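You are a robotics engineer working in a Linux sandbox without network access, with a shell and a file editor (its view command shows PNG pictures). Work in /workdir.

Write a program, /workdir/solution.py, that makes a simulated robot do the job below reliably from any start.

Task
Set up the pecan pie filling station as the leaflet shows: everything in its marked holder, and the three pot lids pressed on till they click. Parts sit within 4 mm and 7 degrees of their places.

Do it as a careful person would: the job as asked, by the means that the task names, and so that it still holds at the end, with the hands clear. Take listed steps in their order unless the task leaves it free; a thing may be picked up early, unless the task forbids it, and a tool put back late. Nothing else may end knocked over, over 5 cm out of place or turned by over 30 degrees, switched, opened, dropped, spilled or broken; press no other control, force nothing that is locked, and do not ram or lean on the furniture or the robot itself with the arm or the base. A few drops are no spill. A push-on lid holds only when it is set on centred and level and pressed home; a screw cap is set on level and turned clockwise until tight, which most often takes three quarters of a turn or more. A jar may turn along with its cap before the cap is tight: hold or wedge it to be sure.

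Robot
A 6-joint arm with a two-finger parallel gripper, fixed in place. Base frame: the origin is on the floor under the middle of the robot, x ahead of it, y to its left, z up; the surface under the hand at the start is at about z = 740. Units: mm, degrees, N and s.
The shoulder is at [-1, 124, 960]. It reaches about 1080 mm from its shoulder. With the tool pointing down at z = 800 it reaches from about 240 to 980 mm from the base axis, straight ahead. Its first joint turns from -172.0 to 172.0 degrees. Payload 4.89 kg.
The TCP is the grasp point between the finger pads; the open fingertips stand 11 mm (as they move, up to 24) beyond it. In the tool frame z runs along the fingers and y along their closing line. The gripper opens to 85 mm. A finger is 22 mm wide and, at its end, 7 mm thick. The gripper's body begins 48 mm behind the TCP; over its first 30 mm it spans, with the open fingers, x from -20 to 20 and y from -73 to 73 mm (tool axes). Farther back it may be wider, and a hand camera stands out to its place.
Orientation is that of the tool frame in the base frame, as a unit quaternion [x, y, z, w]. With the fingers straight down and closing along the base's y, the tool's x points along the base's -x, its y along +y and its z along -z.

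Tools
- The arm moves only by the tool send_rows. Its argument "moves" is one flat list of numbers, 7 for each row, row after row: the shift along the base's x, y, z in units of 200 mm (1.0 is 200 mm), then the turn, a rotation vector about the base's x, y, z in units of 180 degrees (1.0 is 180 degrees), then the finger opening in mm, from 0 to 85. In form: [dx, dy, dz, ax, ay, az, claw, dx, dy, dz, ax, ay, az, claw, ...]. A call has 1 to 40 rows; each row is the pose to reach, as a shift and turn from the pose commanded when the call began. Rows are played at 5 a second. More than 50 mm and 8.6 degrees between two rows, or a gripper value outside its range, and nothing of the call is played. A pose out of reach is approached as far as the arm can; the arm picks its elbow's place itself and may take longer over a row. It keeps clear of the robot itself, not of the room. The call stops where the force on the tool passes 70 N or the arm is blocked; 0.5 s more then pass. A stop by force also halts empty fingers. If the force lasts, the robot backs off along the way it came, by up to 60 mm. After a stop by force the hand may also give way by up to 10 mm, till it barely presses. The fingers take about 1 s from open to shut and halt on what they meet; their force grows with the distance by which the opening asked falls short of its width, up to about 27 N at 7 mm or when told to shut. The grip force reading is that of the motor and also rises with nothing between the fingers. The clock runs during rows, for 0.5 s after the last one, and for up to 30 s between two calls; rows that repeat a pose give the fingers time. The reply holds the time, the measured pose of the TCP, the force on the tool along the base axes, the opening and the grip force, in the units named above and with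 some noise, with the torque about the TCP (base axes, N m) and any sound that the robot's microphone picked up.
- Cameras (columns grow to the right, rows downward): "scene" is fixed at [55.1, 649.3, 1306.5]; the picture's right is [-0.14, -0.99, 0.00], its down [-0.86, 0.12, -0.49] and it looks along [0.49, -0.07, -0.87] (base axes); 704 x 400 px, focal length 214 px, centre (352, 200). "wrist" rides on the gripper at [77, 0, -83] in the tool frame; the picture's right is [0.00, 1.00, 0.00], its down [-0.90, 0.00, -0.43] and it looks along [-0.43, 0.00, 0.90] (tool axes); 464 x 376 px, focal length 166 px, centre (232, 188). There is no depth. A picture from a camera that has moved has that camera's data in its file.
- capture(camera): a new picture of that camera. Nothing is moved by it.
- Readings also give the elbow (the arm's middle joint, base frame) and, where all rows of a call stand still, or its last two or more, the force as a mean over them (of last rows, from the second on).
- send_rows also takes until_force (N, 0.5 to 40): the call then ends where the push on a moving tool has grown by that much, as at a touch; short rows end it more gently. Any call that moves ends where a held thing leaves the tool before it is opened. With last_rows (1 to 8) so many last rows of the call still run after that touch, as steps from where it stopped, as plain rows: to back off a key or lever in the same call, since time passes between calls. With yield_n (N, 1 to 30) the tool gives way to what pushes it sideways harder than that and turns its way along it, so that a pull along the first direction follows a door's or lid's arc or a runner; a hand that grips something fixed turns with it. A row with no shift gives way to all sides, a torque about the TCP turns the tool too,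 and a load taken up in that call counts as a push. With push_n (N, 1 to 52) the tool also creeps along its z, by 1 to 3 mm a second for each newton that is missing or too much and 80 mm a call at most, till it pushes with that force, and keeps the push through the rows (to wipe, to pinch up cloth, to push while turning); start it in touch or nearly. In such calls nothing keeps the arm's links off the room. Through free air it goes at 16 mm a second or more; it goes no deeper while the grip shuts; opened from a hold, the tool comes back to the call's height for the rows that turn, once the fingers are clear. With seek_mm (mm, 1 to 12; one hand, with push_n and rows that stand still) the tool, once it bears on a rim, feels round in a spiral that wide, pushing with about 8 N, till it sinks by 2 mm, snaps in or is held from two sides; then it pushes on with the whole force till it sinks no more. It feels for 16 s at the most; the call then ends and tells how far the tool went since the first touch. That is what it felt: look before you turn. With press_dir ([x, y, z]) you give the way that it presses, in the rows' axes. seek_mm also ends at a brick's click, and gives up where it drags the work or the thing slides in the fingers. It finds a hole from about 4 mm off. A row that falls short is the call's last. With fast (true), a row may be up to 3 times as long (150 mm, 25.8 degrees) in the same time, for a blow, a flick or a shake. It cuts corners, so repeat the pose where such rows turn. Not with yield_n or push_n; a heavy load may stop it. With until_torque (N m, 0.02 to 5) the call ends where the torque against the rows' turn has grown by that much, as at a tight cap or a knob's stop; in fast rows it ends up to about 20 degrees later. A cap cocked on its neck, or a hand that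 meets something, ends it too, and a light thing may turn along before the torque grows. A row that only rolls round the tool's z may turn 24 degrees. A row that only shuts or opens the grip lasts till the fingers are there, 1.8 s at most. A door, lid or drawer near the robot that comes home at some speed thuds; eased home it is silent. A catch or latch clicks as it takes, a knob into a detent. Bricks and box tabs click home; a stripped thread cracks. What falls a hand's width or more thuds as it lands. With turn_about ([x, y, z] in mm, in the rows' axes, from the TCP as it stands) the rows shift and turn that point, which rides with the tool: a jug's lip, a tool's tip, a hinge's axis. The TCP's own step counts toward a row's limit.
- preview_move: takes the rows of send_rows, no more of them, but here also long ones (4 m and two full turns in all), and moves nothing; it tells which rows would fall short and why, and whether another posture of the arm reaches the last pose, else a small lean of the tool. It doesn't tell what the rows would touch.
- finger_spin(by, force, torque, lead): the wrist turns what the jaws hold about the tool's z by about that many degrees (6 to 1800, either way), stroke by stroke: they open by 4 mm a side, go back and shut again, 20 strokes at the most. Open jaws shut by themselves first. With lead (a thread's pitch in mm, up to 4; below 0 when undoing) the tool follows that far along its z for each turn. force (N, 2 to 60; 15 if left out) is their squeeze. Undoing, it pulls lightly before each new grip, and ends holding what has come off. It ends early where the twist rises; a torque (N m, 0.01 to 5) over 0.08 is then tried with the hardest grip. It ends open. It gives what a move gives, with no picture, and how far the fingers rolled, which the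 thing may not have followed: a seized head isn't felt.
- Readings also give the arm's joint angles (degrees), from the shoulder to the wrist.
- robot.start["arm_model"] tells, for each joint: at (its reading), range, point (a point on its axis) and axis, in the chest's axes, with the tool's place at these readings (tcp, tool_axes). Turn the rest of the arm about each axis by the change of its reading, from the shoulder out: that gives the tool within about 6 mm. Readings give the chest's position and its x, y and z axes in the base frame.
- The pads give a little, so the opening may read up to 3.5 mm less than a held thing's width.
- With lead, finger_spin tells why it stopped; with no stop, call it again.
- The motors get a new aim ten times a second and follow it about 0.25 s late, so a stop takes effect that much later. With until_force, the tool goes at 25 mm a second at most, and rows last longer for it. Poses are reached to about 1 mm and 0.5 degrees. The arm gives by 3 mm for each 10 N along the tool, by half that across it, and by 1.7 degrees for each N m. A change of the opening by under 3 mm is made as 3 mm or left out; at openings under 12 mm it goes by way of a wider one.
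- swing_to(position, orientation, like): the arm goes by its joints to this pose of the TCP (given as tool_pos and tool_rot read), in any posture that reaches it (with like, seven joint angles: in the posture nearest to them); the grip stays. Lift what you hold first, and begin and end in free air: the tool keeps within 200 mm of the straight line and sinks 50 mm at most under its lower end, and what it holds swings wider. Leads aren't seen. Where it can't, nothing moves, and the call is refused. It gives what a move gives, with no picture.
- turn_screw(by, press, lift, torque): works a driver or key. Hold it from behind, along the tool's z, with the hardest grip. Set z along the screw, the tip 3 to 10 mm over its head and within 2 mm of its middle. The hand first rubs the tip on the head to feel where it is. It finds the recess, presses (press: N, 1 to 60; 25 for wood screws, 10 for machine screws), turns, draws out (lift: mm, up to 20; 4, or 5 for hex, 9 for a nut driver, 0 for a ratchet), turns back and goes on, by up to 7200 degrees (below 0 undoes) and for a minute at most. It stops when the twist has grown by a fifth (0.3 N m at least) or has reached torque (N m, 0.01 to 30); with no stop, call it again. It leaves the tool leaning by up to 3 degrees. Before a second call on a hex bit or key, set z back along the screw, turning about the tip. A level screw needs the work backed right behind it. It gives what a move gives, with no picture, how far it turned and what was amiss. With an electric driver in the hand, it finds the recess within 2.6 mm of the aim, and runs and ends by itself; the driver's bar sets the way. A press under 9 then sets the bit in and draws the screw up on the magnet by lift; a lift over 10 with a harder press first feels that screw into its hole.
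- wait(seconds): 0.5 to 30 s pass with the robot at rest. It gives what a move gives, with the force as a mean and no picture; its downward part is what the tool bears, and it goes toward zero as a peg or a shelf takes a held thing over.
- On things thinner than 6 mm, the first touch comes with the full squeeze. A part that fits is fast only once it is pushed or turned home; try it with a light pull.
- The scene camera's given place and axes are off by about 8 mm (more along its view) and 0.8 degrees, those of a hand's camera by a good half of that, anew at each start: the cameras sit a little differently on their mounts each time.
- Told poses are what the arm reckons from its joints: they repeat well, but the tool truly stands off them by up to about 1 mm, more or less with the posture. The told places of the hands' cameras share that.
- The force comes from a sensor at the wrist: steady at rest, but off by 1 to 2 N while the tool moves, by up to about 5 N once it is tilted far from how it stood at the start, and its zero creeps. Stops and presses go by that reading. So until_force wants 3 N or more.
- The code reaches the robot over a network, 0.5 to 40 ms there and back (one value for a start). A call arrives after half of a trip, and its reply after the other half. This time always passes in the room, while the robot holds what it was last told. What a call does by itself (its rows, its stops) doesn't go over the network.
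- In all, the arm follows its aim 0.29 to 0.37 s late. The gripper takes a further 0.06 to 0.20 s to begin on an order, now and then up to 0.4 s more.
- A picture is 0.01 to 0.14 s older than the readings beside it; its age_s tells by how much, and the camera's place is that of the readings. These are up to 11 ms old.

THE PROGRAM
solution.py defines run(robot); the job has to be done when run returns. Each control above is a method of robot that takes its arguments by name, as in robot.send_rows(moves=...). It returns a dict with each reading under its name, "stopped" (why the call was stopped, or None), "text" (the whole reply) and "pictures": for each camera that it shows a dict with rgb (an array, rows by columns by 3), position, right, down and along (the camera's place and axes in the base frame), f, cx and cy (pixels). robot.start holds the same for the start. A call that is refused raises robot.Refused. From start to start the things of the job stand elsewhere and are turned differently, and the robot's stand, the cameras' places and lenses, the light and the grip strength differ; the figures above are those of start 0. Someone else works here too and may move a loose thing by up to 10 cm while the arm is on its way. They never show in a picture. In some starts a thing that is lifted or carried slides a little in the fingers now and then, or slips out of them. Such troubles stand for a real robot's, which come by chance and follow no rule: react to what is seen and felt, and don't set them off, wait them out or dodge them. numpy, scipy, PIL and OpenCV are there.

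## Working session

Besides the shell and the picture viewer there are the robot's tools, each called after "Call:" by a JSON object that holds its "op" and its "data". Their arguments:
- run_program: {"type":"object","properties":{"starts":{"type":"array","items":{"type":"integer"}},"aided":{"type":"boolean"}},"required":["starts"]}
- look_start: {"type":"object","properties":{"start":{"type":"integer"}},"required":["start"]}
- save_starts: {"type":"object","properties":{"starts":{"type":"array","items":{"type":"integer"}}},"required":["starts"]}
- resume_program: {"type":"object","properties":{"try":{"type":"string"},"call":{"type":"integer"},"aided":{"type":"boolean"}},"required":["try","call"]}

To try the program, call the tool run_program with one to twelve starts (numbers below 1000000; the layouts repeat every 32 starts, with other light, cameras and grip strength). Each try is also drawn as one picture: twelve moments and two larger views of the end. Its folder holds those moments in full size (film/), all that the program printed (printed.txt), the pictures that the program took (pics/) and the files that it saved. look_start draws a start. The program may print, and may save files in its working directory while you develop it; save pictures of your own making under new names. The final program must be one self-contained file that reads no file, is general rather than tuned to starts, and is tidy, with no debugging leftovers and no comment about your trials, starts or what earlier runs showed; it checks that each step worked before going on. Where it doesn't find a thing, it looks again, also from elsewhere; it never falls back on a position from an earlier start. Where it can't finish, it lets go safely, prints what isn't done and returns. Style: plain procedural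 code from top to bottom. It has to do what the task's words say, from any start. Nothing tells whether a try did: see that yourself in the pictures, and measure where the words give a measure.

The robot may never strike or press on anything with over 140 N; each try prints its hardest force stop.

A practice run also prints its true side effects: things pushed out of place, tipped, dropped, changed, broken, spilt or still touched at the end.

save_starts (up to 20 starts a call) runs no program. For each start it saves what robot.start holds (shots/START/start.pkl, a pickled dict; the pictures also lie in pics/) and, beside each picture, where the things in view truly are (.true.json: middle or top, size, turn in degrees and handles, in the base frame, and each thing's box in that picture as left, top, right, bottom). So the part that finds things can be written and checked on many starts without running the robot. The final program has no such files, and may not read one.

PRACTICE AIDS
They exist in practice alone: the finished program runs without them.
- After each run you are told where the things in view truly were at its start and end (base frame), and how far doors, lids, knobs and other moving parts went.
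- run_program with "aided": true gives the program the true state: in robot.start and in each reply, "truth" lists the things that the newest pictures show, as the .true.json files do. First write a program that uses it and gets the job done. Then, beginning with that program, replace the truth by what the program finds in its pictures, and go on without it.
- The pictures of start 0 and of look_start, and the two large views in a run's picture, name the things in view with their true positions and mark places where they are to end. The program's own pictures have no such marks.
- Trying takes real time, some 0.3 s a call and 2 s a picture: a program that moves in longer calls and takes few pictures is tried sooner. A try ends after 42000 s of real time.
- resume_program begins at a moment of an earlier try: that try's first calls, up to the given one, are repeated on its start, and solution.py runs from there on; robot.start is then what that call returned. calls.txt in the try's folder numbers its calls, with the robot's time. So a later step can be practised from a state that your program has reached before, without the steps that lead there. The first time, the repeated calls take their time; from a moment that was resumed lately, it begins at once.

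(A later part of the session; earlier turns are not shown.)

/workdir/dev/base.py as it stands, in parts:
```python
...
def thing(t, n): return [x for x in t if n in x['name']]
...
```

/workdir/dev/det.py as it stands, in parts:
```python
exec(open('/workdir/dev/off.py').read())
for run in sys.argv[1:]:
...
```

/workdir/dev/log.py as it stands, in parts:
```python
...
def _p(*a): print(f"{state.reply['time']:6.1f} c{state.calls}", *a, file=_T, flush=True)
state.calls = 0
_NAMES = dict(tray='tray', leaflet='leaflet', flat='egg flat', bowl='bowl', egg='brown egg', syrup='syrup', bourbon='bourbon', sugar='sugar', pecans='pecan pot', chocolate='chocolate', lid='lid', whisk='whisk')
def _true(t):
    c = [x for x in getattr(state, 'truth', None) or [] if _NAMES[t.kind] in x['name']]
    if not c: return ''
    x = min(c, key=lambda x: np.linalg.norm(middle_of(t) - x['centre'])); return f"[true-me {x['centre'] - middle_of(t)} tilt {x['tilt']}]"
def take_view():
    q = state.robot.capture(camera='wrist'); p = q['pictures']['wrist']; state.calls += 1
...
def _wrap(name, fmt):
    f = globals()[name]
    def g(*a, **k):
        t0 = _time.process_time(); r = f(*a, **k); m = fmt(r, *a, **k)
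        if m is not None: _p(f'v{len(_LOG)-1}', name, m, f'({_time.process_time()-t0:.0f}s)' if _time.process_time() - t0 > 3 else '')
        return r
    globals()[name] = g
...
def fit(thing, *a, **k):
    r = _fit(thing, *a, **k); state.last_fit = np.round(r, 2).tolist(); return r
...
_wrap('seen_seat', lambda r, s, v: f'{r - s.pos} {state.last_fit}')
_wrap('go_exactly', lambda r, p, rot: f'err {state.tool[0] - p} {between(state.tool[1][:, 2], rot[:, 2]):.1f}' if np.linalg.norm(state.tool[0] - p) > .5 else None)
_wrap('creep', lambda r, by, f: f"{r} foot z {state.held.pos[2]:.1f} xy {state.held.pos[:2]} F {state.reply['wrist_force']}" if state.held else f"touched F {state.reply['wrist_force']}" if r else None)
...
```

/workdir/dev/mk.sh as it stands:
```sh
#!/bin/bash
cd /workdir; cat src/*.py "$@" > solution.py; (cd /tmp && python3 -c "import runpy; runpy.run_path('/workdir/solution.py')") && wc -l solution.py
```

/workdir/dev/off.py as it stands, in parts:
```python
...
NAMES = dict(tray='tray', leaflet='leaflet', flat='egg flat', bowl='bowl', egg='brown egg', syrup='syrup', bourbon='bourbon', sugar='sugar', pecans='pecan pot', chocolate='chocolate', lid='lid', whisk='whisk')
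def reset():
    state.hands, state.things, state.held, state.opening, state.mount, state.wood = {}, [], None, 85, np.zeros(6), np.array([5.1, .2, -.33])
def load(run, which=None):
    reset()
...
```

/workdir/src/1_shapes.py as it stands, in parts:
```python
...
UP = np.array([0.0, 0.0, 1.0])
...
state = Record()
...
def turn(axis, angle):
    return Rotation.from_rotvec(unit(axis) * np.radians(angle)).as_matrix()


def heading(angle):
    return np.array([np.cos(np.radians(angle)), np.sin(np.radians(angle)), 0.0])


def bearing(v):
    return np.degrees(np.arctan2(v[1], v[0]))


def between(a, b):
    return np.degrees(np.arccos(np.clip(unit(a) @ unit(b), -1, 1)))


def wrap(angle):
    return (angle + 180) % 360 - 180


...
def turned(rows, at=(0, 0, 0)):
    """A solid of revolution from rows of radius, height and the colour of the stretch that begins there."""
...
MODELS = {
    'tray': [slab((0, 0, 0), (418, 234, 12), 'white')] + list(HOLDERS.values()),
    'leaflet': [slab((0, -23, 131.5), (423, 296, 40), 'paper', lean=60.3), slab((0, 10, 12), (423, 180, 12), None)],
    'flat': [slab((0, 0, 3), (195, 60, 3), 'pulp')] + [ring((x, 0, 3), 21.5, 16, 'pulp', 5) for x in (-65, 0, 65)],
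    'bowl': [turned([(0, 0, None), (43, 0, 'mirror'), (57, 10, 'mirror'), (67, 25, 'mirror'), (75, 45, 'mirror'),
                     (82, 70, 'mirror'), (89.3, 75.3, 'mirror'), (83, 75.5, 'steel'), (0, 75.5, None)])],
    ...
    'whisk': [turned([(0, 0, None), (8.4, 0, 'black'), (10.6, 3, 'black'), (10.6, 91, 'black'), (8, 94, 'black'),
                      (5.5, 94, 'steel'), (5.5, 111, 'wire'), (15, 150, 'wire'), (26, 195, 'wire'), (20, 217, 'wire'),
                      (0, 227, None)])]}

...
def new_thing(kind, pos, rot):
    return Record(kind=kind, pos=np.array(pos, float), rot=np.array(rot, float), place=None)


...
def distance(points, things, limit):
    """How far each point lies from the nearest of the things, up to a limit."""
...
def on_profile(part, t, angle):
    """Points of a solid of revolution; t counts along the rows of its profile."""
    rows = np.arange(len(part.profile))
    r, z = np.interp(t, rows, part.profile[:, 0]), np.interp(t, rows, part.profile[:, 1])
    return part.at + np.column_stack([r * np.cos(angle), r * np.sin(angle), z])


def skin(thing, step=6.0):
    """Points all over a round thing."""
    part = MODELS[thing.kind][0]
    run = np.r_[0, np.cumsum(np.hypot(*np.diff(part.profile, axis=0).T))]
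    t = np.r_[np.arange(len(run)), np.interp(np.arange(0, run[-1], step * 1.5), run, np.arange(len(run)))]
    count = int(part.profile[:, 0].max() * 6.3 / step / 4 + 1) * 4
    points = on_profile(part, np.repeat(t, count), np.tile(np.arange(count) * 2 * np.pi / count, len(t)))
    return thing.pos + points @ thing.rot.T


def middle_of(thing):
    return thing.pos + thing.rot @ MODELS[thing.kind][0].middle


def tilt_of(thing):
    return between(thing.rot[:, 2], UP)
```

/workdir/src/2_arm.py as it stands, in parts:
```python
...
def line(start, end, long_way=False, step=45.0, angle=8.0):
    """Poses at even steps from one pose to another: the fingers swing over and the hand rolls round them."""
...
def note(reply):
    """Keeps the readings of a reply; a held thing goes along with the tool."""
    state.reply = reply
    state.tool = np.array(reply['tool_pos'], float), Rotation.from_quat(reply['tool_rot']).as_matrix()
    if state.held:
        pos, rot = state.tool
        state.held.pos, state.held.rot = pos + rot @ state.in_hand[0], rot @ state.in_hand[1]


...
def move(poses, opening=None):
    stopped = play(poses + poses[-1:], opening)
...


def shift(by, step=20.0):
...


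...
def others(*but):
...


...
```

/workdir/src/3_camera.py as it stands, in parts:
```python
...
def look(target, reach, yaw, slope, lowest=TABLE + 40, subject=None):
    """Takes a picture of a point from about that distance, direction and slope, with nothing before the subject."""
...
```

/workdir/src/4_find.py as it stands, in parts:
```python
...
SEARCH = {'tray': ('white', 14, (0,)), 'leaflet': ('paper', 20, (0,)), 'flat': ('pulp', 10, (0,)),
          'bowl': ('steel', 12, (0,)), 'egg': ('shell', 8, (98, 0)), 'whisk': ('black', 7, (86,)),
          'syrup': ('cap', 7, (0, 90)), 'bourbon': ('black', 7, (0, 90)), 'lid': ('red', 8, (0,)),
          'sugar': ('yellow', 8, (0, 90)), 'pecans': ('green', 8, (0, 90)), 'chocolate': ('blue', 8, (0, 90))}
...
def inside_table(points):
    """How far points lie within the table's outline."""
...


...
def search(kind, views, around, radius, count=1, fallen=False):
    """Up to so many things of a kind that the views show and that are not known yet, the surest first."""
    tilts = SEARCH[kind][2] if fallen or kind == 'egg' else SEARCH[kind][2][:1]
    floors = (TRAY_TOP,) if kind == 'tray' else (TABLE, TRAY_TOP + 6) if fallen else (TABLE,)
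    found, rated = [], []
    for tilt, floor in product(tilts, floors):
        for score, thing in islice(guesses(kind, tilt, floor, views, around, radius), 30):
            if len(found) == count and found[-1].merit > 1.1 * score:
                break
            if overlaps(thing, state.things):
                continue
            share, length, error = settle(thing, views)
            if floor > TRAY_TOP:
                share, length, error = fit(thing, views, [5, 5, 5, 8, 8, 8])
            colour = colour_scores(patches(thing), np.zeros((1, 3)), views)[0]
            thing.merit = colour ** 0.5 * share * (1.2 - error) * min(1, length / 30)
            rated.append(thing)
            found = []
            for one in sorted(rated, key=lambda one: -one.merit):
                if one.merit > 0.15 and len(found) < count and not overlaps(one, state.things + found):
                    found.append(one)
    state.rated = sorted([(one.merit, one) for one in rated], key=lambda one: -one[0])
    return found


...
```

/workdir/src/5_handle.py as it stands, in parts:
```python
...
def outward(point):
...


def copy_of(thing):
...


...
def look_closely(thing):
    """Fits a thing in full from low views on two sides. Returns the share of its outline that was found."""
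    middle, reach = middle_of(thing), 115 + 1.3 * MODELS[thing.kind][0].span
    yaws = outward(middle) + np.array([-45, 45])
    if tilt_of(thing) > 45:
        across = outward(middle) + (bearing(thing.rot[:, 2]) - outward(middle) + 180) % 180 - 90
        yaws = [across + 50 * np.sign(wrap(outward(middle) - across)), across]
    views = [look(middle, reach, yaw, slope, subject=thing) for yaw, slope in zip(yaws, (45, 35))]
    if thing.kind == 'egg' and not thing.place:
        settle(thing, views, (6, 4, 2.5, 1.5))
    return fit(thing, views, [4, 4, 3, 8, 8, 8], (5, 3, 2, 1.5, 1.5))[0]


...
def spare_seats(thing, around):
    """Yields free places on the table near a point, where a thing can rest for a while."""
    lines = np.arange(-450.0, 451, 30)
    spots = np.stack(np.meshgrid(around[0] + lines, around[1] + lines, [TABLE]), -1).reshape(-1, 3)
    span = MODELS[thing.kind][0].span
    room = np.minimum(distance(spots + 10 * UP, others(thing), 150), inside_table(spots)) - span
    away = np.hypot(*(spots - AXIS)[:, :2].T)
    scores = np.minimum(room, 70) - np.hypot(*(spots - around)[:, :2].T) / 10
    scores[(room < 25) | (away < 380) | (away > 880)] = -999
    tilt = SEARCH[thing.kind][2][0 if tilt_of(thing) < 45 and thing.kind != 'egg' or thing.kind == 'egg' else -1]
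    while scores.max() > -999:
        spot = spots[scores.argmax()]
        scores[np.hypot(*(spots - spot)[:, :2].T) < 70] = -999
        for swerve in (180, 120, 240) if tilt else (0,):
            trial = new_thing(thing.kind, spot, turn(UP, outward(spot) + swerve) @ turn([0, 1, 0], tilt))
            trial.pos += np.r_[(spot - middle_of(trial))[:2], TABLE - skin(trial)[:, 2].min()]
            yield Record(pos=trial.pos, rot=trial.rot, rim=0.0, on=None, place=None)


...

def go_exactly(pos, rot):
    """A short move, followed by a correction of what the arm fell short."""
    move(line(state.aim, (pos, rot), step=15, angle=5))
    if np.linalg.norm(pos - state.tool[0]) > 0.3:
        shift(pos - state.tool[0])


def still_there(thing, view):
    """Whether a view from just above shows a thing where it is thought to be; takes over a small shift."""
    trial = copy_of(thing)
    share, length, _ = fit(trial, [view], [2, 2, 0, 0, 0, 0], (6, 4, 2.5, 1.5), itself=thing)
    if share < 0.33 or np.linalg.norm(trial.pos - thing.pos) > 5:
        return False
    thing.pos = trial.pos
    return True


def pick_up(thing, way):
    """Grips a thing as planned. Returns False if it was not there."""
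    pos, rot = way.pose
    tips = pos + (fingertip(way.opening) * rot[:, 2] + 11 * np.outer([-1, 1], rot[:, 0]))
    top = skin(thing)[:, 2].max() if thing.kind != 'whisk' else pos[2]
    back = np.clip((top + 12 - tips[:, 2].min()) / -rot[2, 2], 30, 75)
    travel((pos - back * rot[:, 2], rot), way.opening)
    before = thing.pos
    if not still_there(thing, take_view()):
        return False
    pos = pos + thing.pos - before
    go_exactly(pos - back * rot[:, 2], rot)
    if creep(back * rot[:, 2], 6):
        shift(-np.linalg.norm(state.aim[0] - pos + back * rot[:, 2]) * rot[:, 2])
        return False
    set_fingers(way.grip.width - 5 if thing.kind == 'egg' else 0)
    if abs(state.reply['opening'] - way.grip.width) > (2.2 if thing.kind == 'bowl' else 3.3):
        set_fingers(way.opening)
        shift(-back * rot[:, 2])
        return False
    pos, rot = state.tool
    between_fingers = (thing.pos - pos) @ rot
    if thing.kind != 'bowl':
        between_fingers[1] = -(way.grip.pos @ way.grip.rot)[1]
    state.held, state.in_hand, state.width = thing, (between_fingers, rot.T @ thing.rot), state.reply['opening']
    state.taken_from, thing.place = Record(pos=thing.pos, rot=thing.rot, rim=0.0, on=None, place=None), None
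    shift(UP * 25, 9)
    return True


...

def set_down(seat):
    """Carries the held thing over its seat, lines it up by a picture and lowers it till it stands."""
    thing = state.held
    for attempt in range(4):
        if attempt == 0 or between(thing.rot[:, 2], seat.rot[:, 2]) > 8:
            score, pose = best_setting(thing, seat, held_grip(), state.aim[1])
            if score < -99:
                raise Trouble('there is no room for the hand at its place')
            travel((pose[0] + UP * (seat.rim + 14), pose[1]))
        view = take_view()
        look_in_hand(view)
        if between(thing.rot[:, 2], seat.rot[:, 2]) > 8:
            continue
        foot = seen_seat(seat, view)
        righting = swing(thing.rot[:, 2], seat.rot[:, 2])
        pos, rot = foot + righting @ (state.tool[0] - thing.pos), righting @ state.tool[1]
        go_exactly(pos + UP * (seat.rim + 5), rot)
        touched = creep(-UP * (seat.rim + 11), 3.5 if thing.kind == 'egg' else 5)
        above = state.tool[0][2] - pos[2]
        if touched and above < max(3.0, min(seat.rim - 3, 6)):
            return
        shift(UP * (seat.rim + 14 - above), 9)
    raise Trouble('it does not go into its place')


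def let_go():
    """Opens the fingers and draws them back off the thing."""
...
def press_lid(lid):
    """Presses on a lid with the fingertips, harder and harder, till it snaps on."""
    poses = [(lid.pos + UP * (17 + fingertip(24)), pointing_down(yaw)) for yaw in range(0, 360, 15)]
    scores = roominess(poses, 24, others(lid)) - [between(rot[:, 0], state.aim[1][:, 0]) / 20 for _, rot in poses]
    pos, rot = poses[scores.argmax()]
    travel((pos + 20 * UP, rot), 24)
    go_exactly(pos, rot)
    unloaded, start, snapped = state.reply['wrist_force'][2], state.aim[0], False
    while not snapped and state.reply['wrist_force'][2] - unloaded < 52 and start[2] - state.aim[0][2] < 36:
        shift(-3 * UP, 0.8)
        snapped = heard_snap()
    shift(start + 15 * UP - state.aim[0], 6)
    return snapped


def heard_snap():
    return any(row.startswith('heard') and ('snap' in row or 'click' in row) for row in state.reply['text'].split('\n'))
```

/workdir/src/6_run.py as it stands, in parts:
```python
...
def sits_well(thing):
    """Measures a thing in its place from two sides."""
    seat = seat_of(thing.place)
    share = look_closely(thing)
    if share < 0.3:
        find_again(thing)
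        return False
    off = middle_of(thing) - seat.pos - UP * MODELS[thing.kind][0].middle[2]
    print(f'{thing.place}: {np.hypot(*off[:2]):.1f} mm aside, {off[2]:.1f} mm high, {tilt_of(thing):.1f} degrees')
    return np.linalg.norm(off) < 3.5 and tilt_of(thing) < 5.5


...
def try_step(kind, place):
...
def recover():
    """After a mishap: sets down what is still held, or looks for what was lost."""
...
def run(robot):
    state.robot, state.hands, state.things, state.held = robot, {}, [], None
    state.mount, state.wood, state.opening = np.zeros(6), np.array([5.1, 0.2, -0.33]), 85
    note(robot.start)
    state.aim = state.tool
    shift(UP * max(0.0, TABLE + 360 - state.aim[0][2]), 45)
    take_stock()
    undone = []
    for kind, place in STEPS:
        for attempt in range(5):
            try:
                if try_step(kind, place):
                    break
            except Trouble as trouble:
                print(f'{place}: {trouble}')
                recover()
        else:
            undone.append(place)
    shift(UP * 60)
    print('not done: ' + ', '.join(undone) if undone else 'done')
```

```bash
cd /workdir && python3 - <<'E'
import re
def sub(f, a, b, n=1):
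    s=open(f).read(); assert s.count(a)>=1, (f,a); assert n!=1 or s.count(a)==1, (f,a,s.count(a)); open(f,'w').write(s.replace(a,b))
f='src/1_shapes.py'
sub(f,"""(5.5, 94, 'steel'), (5.5, 111, 'wire'), (15, 150, 'wire'), (26, 195, 'wire'), (20, 217, 'wire'),
                      (0, 227, None)])]}""","""(5.5, 94, 'steel'), (5.5, 111, None), (0, 111, None)]),
              turned([(0, 0, None), (5.5, 0, 'wire'), (15, 39, 'wire'), (26, 84, 'wire'), (20, 106, 'wire'),
                      (0, 116, None)], (0, 0, 111))]}""")
sub(f,"""    part = MODELS[thing.kind][0]
    run = np.r_[0, np.cumsum(np.hypot(*np.diff(part.profile, axis=0).T))]
    t = np.r_[np.arange(len(run)), np.interp(np.arange(0, run[-1], step * 1.5), run, np.arange(len(run)))]
    count = int(part.profile[:, 0].max() * 6.3 / step / 4 + 1) * 4
    points = on_profile(part, np.repeat(t, count), np.tile(np.arange(count) * 2 * np.pi / count, len(t)))
    return thing.pos + points @ thing.rot.T
""","""    points = []
    for part in MODELS[thing.kind]:
        run = np.r_[0, np.cumsum(np.hypot(*np.diff(part.profile, axis=0).T))]
        t = np.r_[np.arange(len(run)), np.interp(np.arange(0, run[-1], step * 1.5), run, np.arange(len(run)))]
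        count = int(part.profile[:, 0].max() * 6.3 / step / 4 + 1) * 4
        points.append(on_profile(part, np.repeat(t, count), np.tile(np.arange(count) * 2 * np.pi / count, len(t))))
    return thing.pos + np.vstack(points) @ thing.rot.T
""")
f='src/2_arm.py'
sub(f,"""    state.reply = reply
""","""    state.reply = reply
    state.clicks += any(row.startswith('heard') and ('snap' in row or 'click' in row) for row in reply['text'].split('\\n'))
""")
f='src/4_find.py'
sub(f,"""    state.rated = sorted([(one.merit, one) for one in rated], key=lambda one: -one[0])
""","")
f='src/5_handle.py'
sub(f,"""    middle, reach = middle_of(thing), 115 + 1.3 * MODELS[thing.kind][0].span
    yaws = outward(middle) + np.array([-45, 45])
    if tilt_of(thing) > 45:
        across = outward(middle) + (bearing(thing.rot[:, 2]) - outward(middle) + 180) % 180 - 90
        yaws = [across + 50 * np.sign(wrap(outward(middle) - across)), across]
    views = [look(middle, reach, yaw, slope, subject=thing) for yaw, slope in zip(yaws, (45, 35))]
""","""    middle, reach = middle_of(thing), 115 + 1.3 * MODELS[thing.kind][0].span
    sides = [(outward(middle) - 45, 45), (outward(middle) + 45, 35)]
    if tilt_of(thing) > 45:
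        across = outward(middle) + (bearing(thing.rot[:, 2]) - outward(middle) + 180) % 180 - 90
        sides = [(across + 50 * np.sign(wrap(outward(middle) - across)), 65), (across, 35)]
    elif thing.kind == 'egg':
        sides = [(outward(middle) + swerve, 25) for swerve in (-90, -30, 30, 90)]
    views = [look(middle, 135 if thing.kind == 'egg' else reach, yaw, slope, subject=thing) for yaw, slope in sides]
""")
sub(f,"""from low views on two sides""","""from low views on several sides""")
sub(f,"""    span = MODELS[thing.kind][0].span
    room = np.minimum(distance(spots + 10 * UP, others(thing), 150), inside_table(spots)) - span
""","""    room = np.minimum(distance(spots + 10 * UP, others(thing), 150), inside_table(spots)) - MODELS[thing.kind][0].span
""")
sub(f,"""    tilt = SEARCH[thing.kind][2][0 if tilt_of(thing) < 45 and thing.kind != 'egg' or thing.kind == 'egg' else -1]
""","""    tilt = max(SEARCH[thing.kind][2]) if thing.kind in ('egg', 'whisk') or tilt_of(thing) > 45 else 0
""")
sub(f,"""            yield Record(pos=trial.pos, rot=trial.rot, rim=0.0, on=None, place=None)
""","""            if min(distance(skin(trial), others(thing), 30).min(), inside_table(skin(trial)).min()) > 20:
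                yield Record(pos=trial.pos, rot=trial.rot, rim=0.0, on=None, place=None)
""")
sub(f,'''def go_exactly(pos, rot):
    """A short move, followed by a correction of what the arm fell short."""
    move(line(state.aim, (pos, rot), step=15, angle=5))
    if np.linalg.norm(pos - state.tool[0]) > 0.3:
        shift(pos - state.tool[0])


def still_there(thing, view):
    """Whether a view from just above shows a thing where it is thought to be; takes over a small shift."""
    trial = copy_of(thing)
    share, length, _ = fit(trial, [view], [2, 2, 0, 0, 0, 0], (6, 4, 2.5, 1.5), itself=thing)
    if share < 0.33 or np.linalg.norm(trial.pos - thing.pos) > 5:
        return False
    thing.pos = trial.pos
    return True
''','''def ease_to(pos, rot):
    move(line(state.aim, (pos, rot), step=15, angle=5))


def centre_on(foot):
    """Brings the held thing's foot right over a point. The joints go in steps, so it is tried at several yaws."""
    pos, rot = state.aim[1] @ state.in_hand[0], state.aim[1]
    for count, yaw in enumerate((0, 0.3, -0.3, 0.6, -0.6, 0.9, -0.9, 1.2, -1.2, 1.5, -1.5)):
        ease_to(foot - turn(UP, yaw) @ pos, turn(UP, yaw) @ rot)
        if np.hypot(*(state.held.pos - foot)[:2]) < 0.25 + 0.025 * count:
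            return


def still_there(thing, view):
    """Whether a view from just above shows a thing where it is thought to be; takes over a small shift."""
    tries = []
    for start in [0 * UP] + [away * heading(angle) for away in (7, 15) for angle in range(0, 360, 45)]:
        trial = new_thing(thing.kind, thing.pos + start, thing.rot)
        tries.append((fit(trial, [view], [2, 2, 0, 0, 0, 0], (6, 4, 2.5, 1.5), itself=thing)[0], trial.pos))
        if tries[0][0] > 0.65:
            break
    share, pos = max(tries, key=lambda one: one[0])
    if share < 0.4 or np.linalg.norm(pos - thing.pos) > 5:
        return False
    thing.pos = pos
    return True
''')
sub(f,"go_exactly(","ease_to(",0)
sub(f,"""    state.taken_from, thing.place = Record(pos=thing.pos, rot=thing.rot, rim=0.0, on=None, place=None), None
""","""    thing.place = None
""")
sub(f,"""        if touched and above < max(3.0, min(seat.rim - 3, 6)):
            return
""","""        if touched and above < max(3.0, min(seat.rim - 3, 6)):
            if thing.kind == 'egg' and seat.place:
                height = thing.pos[2] + 0.5
                ease_to(pos + UP * (above + 1.5), rot)
                centre_on(np.r_[foot[:2], height])
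            return
""")
sub(f,'''    unloaded, start, snapped = state.reply['wrist_force'][2], state.aim[0], False
    while not snapped and state.reply['wrist_force'][2] - unloaded < 52 and start[2] - state.aim[0][2] < 36:
        shift(-3 * UP, 0.8)
        snapped = heard_snap()
    shift(start + 15 * UP - state.aim[0], 6)
    return snapped


def heard_snap():
    return any(row.startswith('heard') and ('snap' in row or 'click' in row) for row in state.reply['text'].split('\\n'))
''','''    unloaded = state.reply['wrist_force'][2]
    while not state.clicks and state.reply['wrist_force'][2] - unloaded < 52 and pos[2] - state.aim[0][2] < 36:
        shift(-3 * UP, 0.8)
    shift(pos + 15 * UP - state.aim[0], 6)
    return state.clicks > 0
''')
f='src/6_run.py'
sub(f,"""    return np.linalg.norm(off) < 3.5 and tilt_of(thing) < 5.5""","""    return np.linalg.norm(off) < 3.5 and tilt_of(thing) < 5.8""")
sub(f,"""    set_down(seat)
    let_go()
    thing.place = seat.place
""","""    state.clicks = 0
    set_down(seat)
    let_go()
    thing.place = seat.place
""")
sub(f,"""    state.mount, state.wood, state.opening = np.zeros(6), np.array([5.1, 0.2, -0.33]), 85
""","""    state.mount, state.wood, state.opening, state.clicks = np.zeros(6), np.array([5.1, 0.2, -0.33]), 85, 0
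""")
sub(f,"""        for attempt in range(5):
            try:
                if try_step(kind, place):
                    break
            except Trouble as trouble:
                print(f'{place}: {trouble}')
                recover()
""","""        for attempt in range(8):
            try:
                recover()
                if try_step(kind, place):
                    break
            except Trouble as trouble:
                print(f'{place}: {trouble}')
""")
f='dev/log.py'
sub(f,"""_wrap('go_exactly', lambda r, p, rot: f'err {state.tool[0] - p} {between(state.tool[1][:, 2], rot[:, 2]):.1f}' if np.linalg.norm(state.tool[0] - p) > .5 else None)""","""_wrap('centre_on', lambda r, p: f'err {state.held.pos - p} F {state.reply["wrist_force"]}')""")
sub(f,"""    x = min(c, key=lambda x: np.linalg.norm(middle_of(t) - x['centre'])); return f"[true-me {x['centre'] - middle_of(t)} tilt {x['tilt']}]\"""","""    m = t.pos + 113.5 * t.rot[:, 2] if t.kind == 'whisk' else middle_of(t)
    x = min(c, key=lambda x: np.linalg.norm(m - x['centre'])); return f"[true-me {x['centre'] - m} tilt {x['tilt']}]\"""")
sub(f,"""state.calls = 0
""","""state.calls = 0
def print(*a, **k):
    import builtins
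    if k: return builtins.print(*a, **k)
    builtins.print(*a)
    if 'aside' not in str(a[0]): _p('PRINT', *a)
""")
sub('dev/off.py',"def reset():\n","def reset():\n    state.clicks = 0\n")
E
cat > dev/t.py <<'E'
"""short digest of traces: t.py runs..."""
import sys,re
for r in sys.argv[1:]:
    L=open(r+'/trace.txt').read().split('\n'); print('=====',r, L[-2][:12])
    for i,l in enumerate(L):
        if ('!!' in l and "None ['heard: snap']" not in l) or 'PRINT' in l or ' search ' in l or 'find_again' in l or ('False' in l and 'try_step' not in l and 'sits_well egg' not in l) or 'touched' in l: print(l[:200])
        elif ' in hand ' in l:
            n=[float(x) for x in re.findall(r'-?\d+\.\d*',l.split('in hand')[1].split('width')[0])]
            if n[0]<.5 or max(map(abs,n[1:4]))>5 or max(map(abs,n[4:7]))>3: print(l[:200])
    e=[]
    for i,l in enumerate(L):
        m=re.search(r'sits_well egg (\d) (\w+)',l)
        if m:
            q=re.search(r'tilt ([\d.]+) az.*?(?:tilt (\d+)\])?\s*(\(.*)?$',L[i-1])
            if q: e.append(f"{m[1]}:{q[1]}({q[2]}){'' if m[2]=='False' else '*'}")
    print('eggs',' '.join(e))
E
dev/mk.sh dev/log.py
```

```text
1330 solution.py
```

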